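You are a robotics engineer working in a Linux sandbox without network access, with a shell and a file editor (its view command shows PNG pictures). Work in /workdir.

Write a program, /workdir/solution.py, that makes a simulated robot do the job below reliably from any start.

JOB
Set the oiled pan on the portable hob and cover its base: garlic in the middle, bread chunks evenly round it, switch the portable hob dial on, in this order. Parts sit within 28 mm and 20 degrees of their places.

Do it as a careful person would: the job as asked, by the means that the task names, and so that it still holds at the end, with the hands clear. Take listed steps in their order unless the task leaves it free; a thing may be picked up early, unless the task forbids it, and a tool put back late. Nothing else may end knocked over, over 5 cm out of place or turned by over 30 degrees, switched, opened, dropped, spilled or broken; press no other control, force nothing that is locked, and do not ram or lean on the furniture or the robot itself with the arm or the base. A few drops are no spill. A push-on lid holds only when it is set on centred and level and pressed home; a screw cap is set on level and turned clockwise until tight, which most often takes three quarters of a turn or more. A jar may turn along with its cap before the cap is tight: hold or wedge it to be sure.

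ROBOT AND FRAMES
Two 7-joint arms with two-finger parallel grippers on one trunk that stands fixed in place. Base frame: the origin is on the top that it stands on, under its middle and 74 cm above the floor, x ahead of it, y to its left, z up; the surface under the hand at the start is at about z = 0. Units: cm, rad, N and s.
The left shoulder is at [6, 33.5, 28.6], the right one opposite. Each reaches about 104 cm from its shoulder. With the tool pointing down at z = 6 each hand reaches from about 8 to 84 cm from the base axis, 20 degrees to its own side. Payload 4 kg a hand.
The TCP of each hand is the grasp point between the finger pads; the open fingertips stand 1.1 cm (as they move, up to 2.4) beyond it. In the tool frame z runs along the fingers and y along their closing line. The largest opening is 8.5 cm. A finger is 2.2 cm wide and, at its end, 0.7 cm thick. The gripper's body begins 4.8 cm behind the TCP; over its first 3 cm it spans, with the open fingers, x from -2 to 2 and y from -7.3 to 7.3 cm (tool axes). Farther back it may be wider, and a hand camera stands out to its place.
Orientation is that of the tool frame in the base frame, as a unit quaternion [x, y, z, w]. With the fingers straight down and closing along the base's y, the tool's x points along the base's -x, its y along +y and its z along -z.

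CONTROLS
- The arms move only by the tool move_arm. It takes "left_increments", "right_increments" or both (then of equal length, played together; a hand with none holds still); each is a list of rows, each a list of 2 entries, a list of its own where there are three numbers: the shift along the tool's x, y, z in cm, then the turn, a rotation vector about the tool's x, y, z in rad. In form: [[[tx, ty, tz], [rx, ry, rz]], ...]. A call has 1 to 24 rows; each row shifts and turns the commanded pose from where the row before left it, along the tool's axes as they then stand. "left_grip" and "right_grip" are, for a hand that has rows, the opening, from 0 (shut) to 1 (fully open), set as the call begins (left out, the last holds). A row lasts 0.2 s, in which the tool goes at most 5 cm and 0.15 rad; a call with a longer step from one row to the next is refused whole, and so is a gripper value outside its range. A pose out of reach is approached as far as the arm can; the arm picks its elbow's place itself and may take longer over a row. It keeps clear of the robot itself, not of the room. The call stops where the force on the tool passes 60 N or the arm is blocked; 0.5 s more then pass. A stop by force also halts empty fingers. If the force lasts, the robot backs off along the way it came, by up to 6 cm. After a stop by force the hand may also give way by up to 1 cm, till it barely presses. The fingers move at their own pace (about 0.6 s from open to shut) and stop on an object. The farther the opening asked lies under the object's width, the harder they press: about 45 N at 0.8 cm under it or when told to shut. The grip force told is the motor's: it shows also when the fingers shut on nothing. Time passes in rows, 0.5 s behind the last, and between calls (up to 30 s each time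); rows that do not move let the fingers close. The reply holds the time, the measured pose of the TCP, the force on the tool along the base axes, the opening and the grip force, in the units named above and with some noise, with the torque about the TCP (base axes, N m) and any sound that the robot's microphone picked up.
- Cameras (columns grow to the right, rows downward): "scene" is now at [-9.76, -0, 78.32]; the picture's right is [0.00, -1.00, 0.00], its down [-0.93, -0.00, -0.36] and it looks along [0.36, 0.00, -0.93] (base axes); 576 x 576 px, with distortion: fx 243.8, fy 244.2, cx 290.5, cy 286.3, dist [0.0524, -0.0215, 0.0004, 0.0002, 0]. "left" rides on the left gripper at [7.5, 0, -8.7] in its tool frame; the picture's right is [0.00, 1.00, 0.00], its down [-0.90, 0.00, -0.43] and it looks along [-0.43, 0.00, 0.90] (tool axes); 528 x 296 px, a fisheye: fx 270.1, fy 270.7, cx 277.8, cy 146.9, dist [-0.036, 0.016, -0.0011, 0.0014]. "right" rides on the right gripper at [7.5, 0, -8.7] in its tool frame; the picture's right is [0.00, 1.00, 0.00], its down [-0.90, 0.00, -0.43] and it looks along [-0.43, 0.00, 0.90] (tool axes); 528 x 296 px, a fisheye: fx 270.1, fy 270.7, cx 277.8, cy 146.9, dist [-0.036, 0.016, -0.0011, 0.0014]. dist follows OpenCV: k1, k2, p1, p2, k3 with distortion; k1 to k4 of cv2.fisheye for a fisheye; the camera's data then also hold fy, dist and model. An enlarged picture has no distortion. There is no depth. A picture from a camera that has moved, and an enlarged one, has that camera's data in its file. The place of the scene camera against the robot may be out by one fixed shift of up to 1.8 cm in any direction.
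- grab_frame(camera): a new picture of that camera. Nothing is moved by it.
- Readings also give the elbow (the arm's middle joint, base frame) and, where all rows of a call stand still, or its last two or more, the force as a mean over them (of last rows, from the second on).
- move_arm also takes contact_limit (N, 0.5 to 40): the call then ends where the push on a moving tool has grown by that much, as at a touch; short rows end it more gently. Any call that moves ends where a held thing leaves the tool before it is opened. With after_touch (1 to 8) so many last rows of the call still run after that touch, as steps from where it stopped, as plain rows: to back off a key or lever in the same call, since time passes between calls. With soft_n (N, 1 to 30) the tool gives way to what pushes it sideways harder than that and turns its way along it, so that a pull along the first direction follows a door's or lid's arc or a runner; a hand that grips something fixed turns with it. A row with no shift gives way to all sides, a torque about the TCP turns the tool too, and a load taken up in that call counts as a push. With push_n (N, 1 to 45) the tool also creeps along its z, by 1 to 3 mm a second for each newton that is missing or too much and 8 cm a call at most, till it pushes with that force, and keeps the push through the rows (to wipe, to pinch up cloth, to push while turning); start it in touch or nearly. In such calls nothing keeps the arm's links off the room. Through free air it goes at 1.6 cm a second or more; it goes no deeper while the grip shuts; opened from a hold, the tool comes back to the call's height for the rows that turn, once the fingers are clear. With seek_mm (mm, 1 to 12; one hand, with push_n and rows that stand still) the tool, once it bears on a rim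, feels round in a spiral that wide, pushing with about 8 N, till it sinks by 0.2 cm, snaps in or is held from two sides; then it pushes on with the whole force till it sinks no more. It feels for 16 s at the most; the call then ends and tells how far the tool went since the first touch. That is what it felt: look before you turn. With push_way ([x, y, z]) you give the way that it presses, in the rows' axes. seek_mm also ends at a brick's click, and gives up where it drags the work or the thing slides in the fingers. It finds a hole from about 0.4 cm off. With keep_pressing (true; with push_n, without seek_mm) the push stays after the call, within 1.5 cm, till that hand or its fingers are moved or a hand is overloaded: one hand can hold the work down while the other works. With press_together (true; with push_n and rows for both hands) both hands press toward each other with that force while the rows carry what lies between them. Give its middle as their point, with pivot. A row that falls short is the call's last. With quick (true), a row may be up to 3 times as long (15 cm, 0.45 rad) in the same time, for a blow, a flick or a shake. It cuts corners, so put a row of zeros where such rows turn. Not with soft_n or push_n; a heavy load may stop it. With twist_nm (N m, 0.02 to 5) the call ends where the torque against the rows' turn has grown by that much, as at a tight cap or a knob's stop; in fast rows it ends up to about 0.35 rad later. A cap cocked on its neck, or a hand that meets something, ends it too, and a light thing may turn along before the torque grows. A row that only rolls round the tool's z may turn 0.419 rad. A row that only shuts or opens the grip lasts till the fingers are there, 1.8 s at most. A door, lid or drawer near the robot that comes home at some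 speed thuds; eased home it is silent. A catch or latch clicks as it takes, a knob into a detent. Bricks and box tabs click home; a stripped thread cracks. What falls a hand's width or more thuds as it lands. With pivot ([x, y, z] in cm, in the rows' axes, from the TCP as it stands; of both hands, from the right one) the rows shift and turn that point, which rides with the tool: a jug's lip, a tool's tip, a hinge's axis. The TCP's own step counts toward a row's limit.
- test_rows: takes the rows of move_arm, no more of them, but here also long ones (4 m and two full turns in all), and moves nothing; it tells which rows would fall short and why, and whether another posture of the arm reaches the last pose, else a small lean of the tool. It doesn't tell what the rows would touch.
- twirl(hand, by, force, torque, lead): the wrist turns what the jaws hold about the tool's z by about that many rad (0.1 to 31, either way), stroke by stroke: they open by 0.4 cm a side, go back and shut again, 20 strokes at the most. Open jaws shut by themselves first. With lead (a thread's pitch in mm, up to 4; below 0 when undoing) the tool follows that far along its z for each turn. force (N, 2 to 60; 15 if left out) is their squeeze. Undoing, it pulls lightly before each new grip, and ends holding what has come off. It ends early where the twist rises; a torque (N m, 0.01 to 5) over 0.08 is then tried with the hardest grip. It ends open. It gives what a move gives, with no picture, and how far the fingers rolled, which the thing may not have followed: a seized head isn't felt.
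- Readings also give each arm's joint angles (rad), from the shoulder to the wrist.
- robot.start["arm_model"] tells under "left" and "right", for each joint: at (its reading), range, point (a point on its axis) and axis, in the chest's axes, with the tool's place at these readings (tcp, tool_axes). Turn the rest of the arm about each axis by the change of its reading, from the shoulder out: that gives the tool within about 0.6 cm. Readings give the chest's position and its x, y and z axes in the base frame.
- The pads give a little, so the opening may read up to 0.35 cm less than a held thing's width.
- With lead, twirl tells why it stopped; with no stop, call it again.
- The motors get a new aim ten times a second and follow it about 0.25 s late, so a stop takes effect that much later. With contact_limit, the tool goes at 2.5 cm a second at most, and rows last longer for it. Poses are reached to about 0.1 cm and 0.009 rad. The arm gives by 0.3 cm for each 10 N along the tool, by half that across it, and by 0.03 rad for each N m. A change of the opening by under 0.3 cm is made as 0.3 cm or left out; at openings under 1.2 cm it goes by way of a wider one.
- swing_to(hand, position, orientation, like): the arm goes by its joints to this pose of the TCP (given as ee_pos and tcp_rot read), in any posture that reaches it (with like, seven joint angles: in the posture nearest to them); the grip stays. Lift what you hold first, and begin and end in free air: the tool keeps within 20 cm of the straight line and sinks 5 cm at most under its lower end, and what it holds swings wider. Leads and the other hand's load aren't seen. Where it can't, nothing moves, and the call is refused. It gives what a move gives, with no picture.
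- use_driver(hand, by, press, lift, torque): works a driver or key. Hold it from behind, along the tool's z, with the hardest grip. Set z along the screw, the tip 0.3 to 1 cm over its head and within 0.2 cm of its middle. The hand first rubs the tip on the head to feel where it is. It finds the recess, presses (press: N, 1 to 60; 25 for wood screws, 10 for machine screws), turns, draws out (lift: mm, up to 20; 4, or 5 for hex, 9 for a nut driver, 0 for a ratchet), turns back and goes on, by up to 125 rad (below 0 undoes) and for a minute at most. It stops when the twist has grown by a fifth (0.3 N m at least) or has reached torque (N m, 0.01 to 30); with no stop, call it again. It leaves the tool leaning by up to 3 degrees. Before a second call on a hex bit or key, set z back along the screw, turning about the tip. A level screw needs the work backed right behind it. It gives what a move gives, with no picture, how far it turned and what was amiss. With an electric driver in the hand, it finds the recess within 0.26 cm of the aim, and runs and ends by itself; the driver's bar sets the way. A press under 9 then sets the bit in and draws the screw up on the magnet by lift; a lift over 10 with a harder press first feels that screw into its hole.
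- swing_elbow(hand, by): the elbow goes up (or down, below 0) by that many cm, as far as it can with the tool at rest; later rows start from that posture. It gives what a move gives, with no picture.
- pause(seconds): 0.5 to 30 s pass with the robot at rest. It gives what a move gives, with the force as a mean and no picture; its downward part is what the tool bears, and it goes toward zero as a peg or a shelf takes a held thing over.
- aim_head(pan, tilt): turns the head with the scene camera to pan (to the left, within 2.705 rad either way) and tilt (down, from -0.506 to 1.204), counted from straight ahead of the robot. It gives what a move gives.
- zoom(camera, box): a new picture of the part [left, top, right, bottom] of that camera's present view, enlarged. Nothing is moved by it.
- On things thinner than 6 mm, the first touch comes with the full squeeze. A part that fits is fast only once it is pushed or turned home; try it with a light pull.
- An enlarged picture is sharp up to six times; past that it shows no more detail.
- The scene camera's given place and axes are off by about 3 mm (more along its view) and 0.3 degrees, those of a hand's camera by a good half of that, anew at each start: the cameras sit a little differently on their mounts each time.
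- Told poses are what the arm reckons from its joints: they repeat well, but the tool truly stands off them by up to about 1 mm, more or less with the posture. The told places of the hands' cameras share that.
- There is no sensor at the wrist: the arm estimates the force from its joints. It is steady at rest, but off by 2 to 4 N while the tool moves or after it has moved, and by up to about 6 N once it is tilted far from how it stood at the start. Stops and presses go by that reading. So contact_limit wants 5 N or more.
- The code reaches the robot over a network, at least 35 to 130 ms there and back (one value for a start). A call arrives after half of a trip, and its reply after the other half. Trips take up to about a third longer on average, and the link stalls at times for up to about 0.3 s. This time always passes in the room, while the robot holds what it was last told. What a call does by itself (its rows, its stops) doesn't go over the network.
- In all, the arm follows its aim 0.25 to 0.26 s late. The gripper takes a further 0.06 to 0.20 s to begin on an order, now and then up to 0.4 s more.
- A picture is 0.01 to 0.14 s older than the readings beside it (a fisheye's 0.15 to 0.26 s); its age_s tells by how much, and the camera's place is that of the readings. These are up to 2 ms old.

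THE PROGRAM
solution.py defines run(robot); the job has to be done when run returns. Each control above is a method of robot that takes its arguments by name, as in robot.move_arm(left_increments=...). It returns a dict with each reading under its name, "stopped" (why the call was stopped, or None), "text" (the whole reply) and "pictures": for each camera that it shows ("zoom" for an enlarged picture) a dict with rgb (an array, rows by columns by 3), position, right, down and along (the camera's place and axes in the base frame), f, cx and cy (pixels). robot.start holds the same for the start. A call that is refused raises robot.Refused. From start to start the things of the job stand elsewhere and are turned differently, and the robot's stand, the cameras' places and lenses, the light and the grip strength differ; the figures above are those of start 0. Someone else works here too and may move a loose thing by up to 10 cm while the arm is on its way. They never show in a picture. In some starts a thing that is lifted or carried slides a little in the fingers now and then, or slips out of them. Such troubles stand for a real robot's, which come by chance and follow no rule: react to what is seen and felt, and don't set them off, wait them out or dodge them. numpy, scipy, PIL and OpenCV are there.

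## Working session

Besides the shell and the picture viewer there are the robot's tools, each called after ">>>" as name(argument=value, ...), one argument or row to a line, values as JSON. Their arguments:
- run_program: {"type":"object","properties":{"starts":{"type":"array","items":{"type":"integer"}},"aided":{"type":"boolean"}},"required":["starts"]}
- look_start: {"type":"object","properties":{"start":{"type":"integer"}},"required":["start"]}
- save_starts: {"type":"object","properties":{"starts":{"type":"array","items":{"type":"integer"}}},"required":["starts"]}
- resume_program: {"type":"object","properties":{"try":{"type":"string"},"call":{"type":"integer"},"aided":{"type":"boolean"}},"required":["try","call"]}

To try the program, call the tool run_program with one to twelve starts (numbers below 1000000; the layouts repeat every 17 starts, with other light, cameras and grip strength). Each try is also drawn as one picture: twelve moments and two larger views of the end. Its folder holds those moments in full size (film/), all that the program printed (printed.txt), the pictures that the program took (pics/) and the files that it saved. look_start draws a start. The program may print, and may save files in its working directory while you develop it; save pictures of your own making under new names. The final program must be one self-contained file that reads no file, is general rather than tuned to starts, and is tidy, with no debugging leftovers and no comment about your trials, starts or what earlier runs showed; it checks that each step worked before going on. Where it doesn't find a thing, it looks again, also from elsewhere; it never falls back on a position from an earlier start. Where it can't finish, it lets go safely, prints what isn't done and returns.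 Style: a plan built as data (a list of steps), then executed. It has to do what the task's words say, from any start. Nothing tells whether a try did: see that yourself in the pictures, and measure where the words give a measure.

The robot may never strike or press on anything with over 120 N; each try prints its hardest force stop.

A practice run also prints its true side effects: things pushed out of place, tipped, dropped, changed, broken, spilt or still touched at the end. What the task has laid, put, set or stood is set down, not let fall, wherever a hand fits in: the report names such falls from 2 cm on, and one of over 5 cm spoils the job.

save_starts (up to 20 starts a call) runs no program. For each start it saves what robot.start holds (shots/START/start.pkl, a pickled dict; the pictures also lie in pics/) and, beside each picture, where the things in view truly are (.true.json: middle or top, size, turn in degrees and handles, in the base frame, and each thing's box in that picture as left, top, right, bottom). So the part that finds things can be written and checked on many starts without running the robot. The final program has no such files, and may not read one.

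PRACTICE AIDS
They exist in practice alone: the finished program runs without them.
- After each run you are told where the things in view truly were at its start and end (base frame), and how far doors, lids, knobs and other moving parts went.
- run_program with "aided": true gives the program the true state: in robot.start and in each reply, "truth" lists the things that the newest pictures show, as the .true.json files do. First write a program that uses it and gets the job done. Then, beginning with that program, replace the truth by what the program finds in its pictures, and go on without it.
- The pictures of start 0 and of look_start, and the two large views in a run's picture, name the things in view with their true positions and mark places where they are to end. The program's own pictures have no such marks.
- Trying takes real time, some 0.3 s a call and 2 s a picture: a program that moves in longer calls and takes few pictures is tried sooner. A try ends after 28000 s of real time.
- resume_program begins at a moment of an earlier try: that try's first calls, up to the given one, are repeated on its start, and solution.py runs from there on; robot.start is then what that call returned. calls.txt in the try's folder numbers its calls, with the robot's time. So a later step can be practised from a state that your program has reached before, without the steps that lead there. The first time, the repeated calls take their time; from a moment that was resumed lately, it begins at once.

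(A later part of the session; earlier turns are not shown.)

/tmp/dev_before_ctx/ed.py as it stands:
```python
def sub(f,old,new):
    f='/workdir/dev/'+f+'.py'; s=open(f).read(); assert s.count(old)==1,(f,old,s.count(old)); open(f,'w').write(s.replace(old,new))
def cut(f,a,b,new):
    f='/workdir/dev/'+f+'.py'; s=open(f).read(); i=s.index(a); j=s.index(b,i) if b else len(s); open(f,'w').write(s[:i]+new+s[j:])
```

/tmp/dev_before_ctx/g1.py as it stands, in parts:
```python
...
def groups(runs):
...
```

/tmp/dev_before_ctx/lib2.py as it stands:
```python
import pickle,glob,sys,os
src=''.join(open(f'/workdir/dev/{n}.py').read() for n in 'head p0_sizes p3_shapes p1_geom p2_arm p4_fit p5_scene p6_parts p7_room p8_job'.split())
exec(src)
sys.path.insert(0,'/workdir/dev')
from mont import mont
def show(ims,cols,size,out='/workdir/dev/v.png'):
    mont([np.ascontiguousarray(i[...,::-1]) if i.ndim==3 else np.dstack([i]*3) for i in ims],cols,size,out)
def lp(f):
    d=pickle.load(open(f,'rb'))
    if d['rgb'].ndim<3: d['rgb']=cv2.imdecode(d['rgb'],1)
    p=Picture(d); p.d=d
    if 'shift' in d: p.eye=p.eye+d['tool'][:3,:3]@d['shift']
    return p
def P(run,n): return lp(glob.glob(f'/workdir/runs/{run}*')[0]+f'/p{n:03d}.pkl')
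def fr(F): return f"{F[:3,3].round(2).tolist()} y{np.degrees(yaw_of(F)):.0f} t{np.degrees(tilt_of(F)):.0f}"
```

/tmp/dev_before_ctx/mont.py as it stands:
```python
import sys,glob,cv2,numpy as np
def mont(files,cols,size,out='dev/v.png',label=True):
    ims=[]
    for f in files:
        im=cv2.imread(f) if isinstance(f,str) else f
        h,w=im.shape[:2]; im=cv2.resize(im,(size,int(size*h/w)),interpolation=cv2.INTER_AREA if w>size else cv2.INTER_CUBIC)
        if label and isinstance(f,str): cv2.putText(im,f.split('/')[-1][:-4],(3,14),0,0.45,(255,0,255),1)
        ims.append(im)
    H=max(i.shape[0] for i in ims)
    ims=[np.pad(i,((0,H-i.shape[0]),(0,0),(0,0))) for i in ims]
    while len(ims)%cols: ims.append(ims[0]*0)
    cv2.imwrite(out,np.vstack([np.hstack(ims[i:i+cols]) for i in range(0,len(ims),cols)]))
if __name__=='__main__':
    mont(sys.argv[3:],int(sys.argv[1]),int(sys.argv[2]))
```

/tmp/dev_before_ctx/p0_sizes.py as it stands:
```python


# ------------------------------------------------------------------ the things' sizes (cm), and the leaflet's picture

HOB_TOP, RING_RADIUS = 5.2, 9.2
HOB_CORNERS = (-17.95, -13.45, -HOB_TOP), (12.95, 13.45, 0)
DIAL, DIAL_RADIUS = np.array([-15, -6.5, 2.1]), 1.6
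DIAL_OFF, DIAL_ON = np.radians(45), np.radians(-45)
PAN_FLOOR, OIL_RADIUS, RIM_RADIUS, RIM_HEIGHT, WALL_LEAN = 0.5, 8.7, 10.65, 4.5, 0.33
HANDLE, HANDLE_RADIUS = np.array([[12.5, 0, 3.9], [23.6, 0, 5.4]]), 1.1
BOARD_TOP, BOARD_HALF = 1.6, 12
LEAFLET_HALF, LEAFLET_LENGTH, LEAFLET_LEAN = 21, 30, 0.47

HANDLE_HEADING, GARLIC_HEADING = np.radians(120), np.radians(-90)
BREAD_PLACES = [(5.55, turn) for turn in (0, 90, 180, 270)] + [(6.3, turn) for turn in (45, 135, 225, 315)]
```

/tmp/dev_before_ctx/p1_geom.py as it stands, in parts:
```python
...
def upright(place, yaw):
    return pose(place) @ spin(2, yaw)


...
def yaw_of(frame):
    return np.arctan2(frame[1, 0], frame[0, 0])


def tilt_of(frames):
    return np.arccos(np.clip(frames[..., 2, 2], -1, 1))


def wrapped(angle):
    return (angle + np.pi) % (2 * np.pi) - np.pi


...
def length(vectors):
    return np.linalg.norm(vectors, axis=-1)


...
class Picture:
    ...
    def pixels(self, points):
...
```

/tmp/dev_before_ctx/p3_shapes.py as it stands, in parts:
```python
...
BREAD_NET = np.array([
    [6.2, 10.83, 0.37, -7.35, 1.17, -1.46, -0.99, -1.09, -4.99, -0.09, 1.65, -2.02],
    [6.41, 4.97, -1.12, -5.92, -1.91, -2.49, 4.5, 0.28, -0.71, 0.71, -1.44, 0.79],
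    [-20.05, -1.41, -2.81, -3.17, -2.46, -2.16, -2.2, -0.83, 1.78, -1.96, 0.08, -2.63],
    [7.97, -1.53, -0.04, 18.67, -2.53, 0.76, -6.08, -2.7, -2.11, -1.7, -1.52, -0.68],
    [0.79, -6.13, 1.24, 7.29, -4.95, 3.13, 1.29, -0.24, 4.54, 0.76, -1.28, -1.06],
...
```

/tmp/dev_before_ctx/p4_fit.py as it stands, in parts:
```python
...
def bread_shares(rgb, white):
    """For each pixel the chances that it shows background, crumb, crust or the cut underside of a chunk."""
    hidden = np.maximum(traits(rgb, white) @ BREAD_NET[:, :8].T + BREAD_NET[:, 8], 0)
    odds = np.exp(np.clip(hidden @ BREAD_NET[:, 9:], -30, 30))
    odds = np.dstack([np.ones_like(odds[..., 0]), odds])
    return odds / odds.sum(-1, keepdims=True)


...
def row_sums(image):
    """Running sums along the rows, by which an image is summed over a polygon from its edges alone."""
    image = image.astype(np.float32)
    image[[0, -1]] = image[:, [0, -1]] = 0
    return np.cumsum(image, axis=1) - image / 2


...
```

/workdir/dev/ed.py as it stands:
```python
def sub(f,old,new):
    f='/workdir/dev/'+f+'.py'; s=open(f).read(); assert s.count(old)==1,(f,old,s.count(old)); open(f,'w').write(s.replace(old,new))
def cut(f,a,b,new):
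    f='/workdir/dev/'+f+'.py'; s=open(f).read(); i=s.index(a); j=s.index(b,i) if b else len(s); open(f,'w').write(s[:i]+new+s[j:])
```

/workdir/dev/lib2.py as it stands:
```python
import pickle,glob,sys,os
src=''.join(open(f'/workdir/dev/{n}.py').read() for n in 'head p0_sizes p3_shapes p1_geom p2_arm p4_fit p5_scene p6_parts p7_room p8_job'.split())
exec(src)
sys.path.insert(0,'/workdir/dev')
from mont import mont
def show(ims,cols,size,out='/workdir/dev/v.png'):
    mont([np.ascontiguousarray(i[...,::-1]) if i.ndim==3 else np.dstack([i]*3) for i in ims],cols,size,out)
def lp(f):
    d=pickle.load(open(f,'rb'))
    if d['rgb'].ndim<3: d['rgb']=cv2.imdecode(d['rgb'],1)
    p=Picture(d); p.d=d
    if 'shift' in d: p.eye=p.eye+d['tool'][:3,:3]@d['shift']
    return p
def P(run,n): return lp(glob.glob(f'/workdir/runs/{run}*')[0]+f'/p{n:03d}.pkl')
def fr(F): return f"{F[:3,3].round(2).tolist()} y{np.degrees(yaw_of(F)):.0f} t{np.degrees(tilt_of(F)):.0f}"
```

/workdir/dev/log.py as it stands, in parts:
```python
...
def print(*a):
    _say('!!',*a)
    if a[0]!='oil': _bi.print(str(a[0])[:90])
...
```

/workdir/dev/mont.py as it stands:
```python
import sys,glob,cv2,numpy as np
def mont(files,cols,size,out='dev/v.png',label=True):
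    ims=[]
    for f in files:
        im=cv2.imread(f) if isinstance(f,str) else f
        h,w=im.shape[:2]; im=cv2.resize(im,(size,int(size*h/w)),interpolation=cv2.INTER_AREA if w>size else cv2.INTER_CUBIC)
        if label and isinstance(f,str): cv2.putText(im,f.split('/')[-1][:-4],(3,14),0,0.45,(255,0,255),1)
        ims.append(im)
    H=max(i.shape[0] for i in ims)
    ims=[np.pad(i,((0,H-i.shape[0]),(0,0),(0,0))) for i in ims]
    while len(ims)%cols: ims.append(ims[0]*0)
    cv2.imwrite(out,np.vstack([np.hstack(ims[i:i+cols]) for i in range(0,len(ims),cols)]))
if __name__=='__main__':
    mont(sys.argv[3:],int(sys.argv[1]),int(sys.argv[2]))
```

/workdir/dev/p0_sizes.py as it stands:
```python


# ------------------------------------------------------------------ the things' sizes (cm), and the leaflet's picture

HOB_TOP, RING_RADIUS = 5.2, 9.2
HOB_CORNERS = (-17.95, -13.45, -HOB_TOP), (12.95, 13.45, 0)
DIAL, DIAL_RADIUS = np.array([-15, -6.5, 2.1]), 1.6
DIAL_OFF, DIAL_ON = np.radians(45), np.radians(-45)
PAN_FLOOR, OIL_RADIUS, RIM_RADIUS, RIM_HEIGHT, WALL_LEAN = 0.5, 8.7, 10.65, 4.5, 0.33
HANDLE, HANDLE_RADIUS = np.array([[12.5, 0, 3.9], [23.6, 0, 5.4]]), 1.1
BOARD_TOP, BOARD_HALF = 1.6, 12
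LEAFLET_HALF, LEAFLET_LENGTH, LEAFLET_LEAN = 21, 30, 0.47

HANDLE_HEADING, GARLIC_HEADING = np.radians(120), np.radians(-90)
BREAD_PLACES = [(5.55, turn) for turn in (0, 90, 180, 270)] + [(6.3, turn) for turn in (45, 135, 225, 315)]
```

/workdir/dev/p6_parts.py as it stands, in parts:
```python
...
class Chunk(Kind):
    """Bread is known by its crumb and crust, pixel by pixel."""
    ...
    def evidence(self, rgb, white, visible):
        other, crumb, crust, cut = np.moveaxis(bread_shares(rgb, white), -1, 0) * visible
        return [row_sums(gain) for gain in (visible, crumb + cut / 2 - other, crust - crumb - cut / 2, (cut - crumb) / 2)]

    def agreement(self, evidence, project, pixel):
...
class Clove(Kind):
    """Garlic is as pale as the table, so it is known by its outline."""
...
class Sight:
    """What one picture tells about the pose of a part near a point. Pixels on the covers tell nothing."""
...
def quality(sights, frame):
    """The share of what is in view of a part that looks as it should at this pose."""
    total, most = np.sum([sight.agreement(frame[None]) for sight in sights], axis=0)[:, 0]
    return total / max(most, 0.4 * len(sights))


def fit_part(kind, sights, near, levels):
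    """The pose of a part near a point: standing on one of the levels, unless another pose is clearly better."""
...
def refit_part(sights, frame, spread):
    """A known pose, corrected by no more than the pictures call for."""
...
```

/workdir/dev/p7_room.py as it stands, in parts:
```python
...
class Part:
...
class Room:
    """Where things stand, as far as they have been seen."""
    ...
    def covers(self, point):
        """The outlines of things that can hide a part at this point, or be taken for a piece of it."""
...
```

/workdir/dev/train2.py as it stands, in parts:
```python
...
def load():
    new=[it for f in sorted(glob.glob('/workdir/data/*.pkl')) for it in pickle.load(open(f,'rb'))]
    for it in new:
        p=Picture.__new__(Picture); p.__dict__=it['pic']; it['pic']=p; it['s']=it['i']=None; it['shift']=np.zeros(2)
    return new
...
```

View /workdir/dev/v.png

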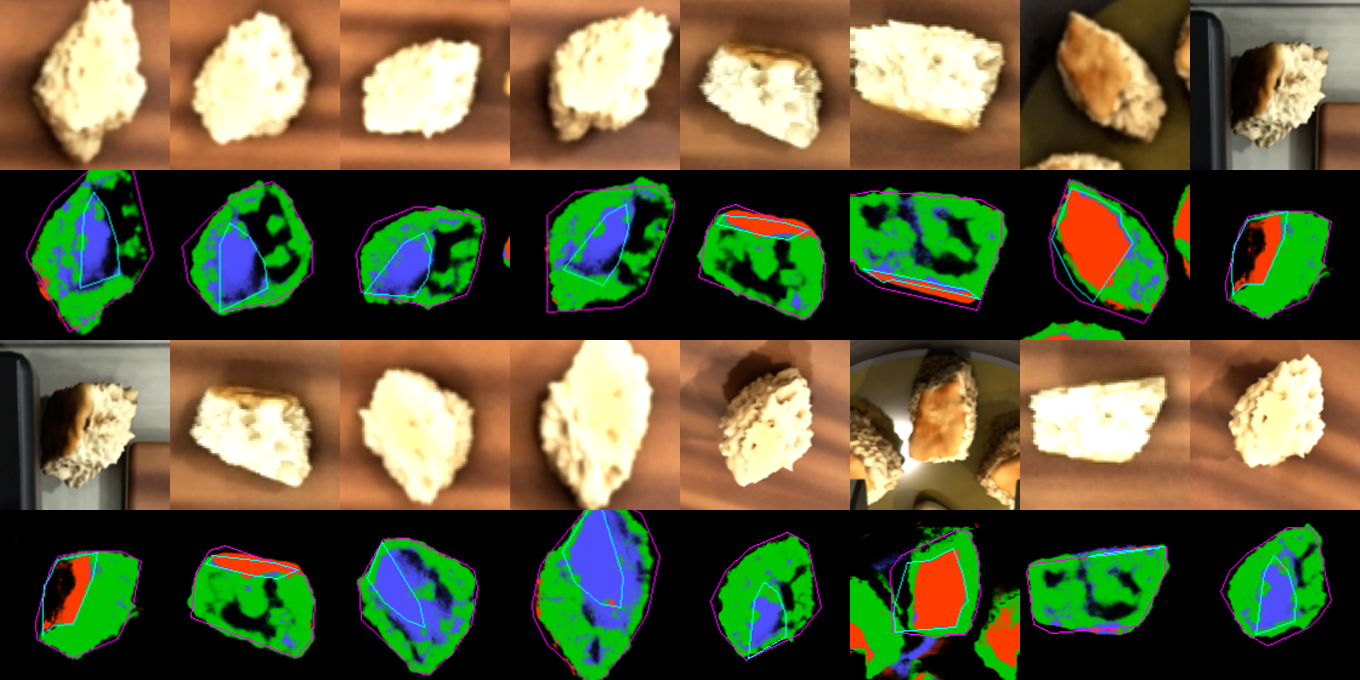

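```bash
cd /workdir && cat > /tmp/e5.py <<'E'
exec(open('/workdir/dev/ed.py').read())
sub('p6_parts','''        other, crumb, crust, cut = np.moveaxis(bread_shares(rgb, white), -1, 0) * visible
        return [row_sums(gain) for gain in (visible, crumb + cut / 2 - other, crust - crumb - cut / 2, (cut - crumb) / 2)]
''','''        """Glare and deep shade within the bread look like specks of background; they count for nothing."""
        other, crumb, crust, cut = np.moveaxis(bread_shares(rgb, white), -1, 0)
        other = cv2.morphologyEx(other, cv2.MORPH_OPEN, cv2.getStructuringElement(cv2.MORPH_ELLIPSE, (21, 21)))
        gains = other + crumb + crust + cut, crumb + cut / 2 - other, crust - crumb - cut / 2, (cut - crumb) / 2
        return [row_sums(gain * visible) for gain in gains]
''')
E
python /tmp/e5.py; cat > dev/ev.py <<'E'
"""Fit accuracy on logged examine groups.  python dev/ev.py net.pkl|- [old] """
exec(open('/workdir/dev/lib2.py').read())
if sys.argv[1]!='-': BREAD_NET=pickle.load(open(sys.argv[1],'rb'))
K=Chunk(); KG=Clove(); rs=np.random.RandomState(0)
if 'old' in sys.argv:
    def evidence(self,rgb,white,visible):
        other,crumb,crust,cut=np.moveaxis(bread_shares(rgb,white),-1,0)*visible
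        return [row_sums(g) for g in (visible,crumb+cut/2-other,crust-crumb-cut/2,(cut-crumb)/2)]
    Chunk.evidence=evidence
R=[]
for d in sorted(glob.glob('/workdir/runs/01[578]_*')+glob.glob('/workdir/runs/022_*')+glob.glob('/workdir/runs/02[5-9]_*')):
    G=[]; last=None
    for f in sorted(glob.glob(d+'/p*.pkl')):
        r=pickle.load(open(f,'rb')); w=next((w for w in('examine','glance') if w in r['who']),None)
        if not w or not r.get('truth'): last=None; continue
        p=lp(f); T=[t for t in r['truth'] if t['name']==K.name]; mid=np.array(p.rgb.shape[1::-1])/2
        t=T and min(T,key=lambda t:length(p.pixels(np.array(t['centre']))-mid))
        if not T or length(p.pixels(np.array(t['centre']))-mid)>70: last=None; continue
        if last==(t,w) and len(G[-1][2])<4 and w=='examine': G[-1][2].append(p)
        else: G.append((w,t,[p],f[-8:-4]))
        last=(t,w)
    seen={}
    for w,t,ps,f in G:
        key=(w,*t['centre']); seen[key]=seen.get(key,0)+1
        if seen[key]>2 or (w=='glance' and t['tilt']>3): continue
        c=np.array(t['centre']); room=Room([]); room.hob,room.pan=ps[0].d['hob'],ps[0].d['pan']
        room.parts=[Part(K if u['name']==K.name else KG,upright(u['centre'],np.radians(u['yaw']))) for u in ps[0].d['truth'] if u['name'] in(K.name,KG.name)]
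        S=[Sight(K,p,p.d['white'],c,room.covers(c)) for p in ps]; near=c+[*rs.normal(0,.2,2),0]
        F=fit_part(K,S,near,[0.,1.6,5.7][int(c[2]>2.7)+int(c[2]>6):][:1]) if w=='examine' else refit_part(S,upright(near,np.radians(t['yaw']+rs.normal(0,3))),[.2,.2,0,0,0,.12])
        R.append((w+('T' if t['tilt']>3 else 'P' if c[2]>6 else 'F'),length(F[:3,3]-c),abs(np.degrees(wrapped(yaw_of(F)-np.radians(t['yaw'])))),abs(np.degrees(tilt_of(F))-t['tilt']),quality(S,F),d[-8:]+f,t['tilt']))
for k in sorted({r[0] for r in R}):
    A=np.array([r[1:5] for r in R if r[0]==k]); print(k,len(A),*[f'{n} {np.percentile(A[:,i],[50,90,100]).round(2)}' for i,n in enumerate(('pos','yaw','tilt'))],'q',np.percentile(A[:,3],[0,10,50]).round(2))
print([(r[5],r[6],*np.round(r[1:5],1).tolist()) for r in R if r[1]>.6 or r[2]>12 or r[3]>12])
E
export OMP_NUM_THREADS=1; (python dev/ev.py - old > /tmp/s1.txt 2>&1 & python dev/ev.py /tmp/netB.pkl > /tmp/s2.txt 2>&1; wait; cat /tmp/s1.txt /tmp/s2.txt | cut -c1-700)
```

```text
examineF 85 pos [0.13 0.22 0.33] yaw [1.46 3.71 6.09] tilt [0. 0. 1.] q [0.73 0.9  0.93]
examineP 1 pos [0.11 0.11 0.11] yaw [0.11 0.11 0.11] tilt [1. 1. 1.] q [0.95 0.95 0.95]
examineT 37 pos [0.21 0.34 0.83] yaw [ 1.92  6.95 11.02] tilt [3.12 6.61 9.72] q [0.62 0.67 0.86]
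glanceF 87 pos [0.12 0.22 0.43] yaw [1.53 4.59 7.57] tilt [0. 0. 1.] q [0.73 0.9  0.94]
glanceP 60 pos [0.16 0.28 0.47] yaw [ 1.69  5.01 13.2 ] tilt [0.  0.1 1. ] q [0.67 0.89 0.93]
[('7_start2p059', 0, 0.1, 13.2, 0.0, 1.0), ('_start10p112', 101, 0.6, 2.1, 7.2, 0.9), ('8_start8p107', 165, 0.8, 1.0, 6.1, 0.8)]
examineF 85 pos [0.14 0.22 0.32] yaw [1.14 3.59 6.28] tilt [0. 0. 1.] q [0.76 0.91 0.93]
examineP 1 pos [0.07 0.07 0.07] yaw [1.36 1.36 1.36] tilt [1. 1. 1.] q [0.96 0.96 0.96]
examineT 37 pos [0.23 0.32 0.4 ] yaw [ 2.01  8.21 11.53] tilt [ 2.97  6.02 10.47] q [0.72 0.74 0.88]
glanceF 87 pos [0.13 0.21 0.38] yaw [1.64 4.03 6.23] tilt [0. 0. 1.] q [0.74 0.9  0.95]
glanceP 60 pos [0.16 0.27 0.46] yaw [1.51 6.06 9.01] tilt [0.  0.1 1. ] q [0.77 0.88 0.95]
[]
```

```bash
cd /workdir; ls dev; ls /tmp/netB.pkl; cat dev/build.sh; cat dev/gen.py; wc -l dev/*.py
```

```text
base.py
build.sh
clove.pkl
collect.py
data2.py
dial.py
ed.py
ev.py
g1.py
g2.py
gen.py
geo.py
gx.py
h1.py
head.py
kin.py
lib.py
lib2.py
log.py
m1.py
m2.py
m3.py
m4.py
m5.py
m6.py
m7.py
m8.py
mont.py
p0_sizes.py
p1_geom.py
p2_arm.py
p3_shapes.py
p4_fit.py
p5_scene.py
p6_parts.py
p7_room.py
p8_job.py
sheet.py
sheet0.png
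sheet1.png
sim.py
solution_018.py
state1.pkl
state2.pkl
state3.pkl
t1.py
t2.py
t5.py
t5b.py
t5c.py
t6.py
t6b.py
t7.py
t8.py
t9.py
tilted.pkl
train.py
train2.py
tt.py
tumble.py
v.png
v2.png
v2.py
v3.png
why.py
/tmp/netB.pkl
cd /workdir/dev; cat head.py p0_sizes.py p3_shapes.py p1_geom.py p2_arm.py p4_fit.py p5_scene.py p6_parts.py p7_room.py p8_job.py $(for x in "$@"; do echo $x.py; done) > ../solution.py; python -m py_compile ../solution.py && wc -l ../solution.py
import pickle,sys,numpy as np,textwrap
exec(open('dev/lib.py').read())
from scipy.spatial import ConvexHull
M,net,_=pickle.load(open(sys.argv[1],'rb')); T=pickle.load(open('dev/clove.pkl','rb'))
def num(x): s=f'{x:.2f}'.rstrip('0').rstrip('.'); return '0' if s in('-0','') else s
def table(name,A,per):
    rows=['['+', '.join(num(x) for x in r)+']' for r in A]
    return f'{name} = np.array([\n'+',\n'.join('    '+', '.join(rows[i:i+per]) for i in range(0,len(rows),per))+'])\n'
def thin(P,tol):
    P=list(P)
    while True:
        off=[np.linalg.norm(np.cross(P[i]-P[i-1],P[(i+1)%len(P)]-P[i-1]))/np.linalg.norm(P[(i+1)%len(P)]-P[i-1]) for i in range(len(P))]
        if min(off)>tol: return np.array(P)
        P.pop(int(np.argmin(off)))
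H=M['hull'][ConvexHull(M['hull']).vertices]
s='\n# A bread chunk in its own frame: the corners of its hull, and the rims of its crust and of its cut underside.\n'
s+=table('CHUNK_HULL',H[np.argsort(H[:,2])],5)+table('CHUNK_CRUST',thin(M['crust'],.07),5)+table('CHUNK_CUT',thin(M['base'],.1),5)
s+='\n# The garlic clove as oval sections (x, y, z, half width, half height) from root to tip, and its flat underside.\n'
s+=table('CLOVE_SECTIONS',T,3)+'CLOVE_FLAT = -0.85\n'
s+='\n# How bread looks. Each row is a unit that weighs the eight traits of a pixel, adds a bias and, where the sum is\n# positive, votes for crumb, crust and cut face.\n'
s+=table('BREAD_NET',net,1)
open('dev/p3_shapes.py','w').write(s)
    75 dev/base.py
    38 dev/collect.py
    35 dev/data2.py
     7 dev/dial.py
     4 dev/ed.py
    33 dev/ev.py
    21 dev/g1.py
    31 dev/g2.py
    22 dev/gen.py
    22 dev/geo.py
    14 dev/gx.py
    13 dev/h1.py
     9 dev/head.py
    47 dev/kin.py
    29 dev/lib.py
    15 dev/lib2.py
    70 dev/log.py
    15 dev/m1.py
    24 dev/m2.py
    21 dev/m3.py
    12 dev/m4.py
    21 dev/m5.py
    17 dev/m6.py
    19 dev/m7.py
    33 dev/m8.py
    14 dev/mont.py
    15 dev/p0_sizes.py
   164 dev/p1_geom.py
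   228 dev/p2_arm.py
    41 dev/p3_shapes.py
   108 dev/p4_fit.py
   106 dev/p5_scene.py
   192 dev/p6_parts.py
   317 dev/p7_room.py
   425 dev/p8_job.py
    17 dev/sheet.py
    89 dev/sim.py
  1519 dev/solution_018.py
    10 dev/t1.py
     6 dev/t2.py
    14 dev/t5.py
     8 dev/t5b.py
    13 dev/t5c.py
    16 dev/t6.py
    11 dev/t6b.py
    36 dev/t7.py
    19 dev/t8.py
     4 dev/t9.py
    99 dev/train.py
    84 dev/train2.py
    13 dev/tt.py
    39 dev/tumble.py
    17 dev/v2.py
    10 dev/why.py
  4281 total
```

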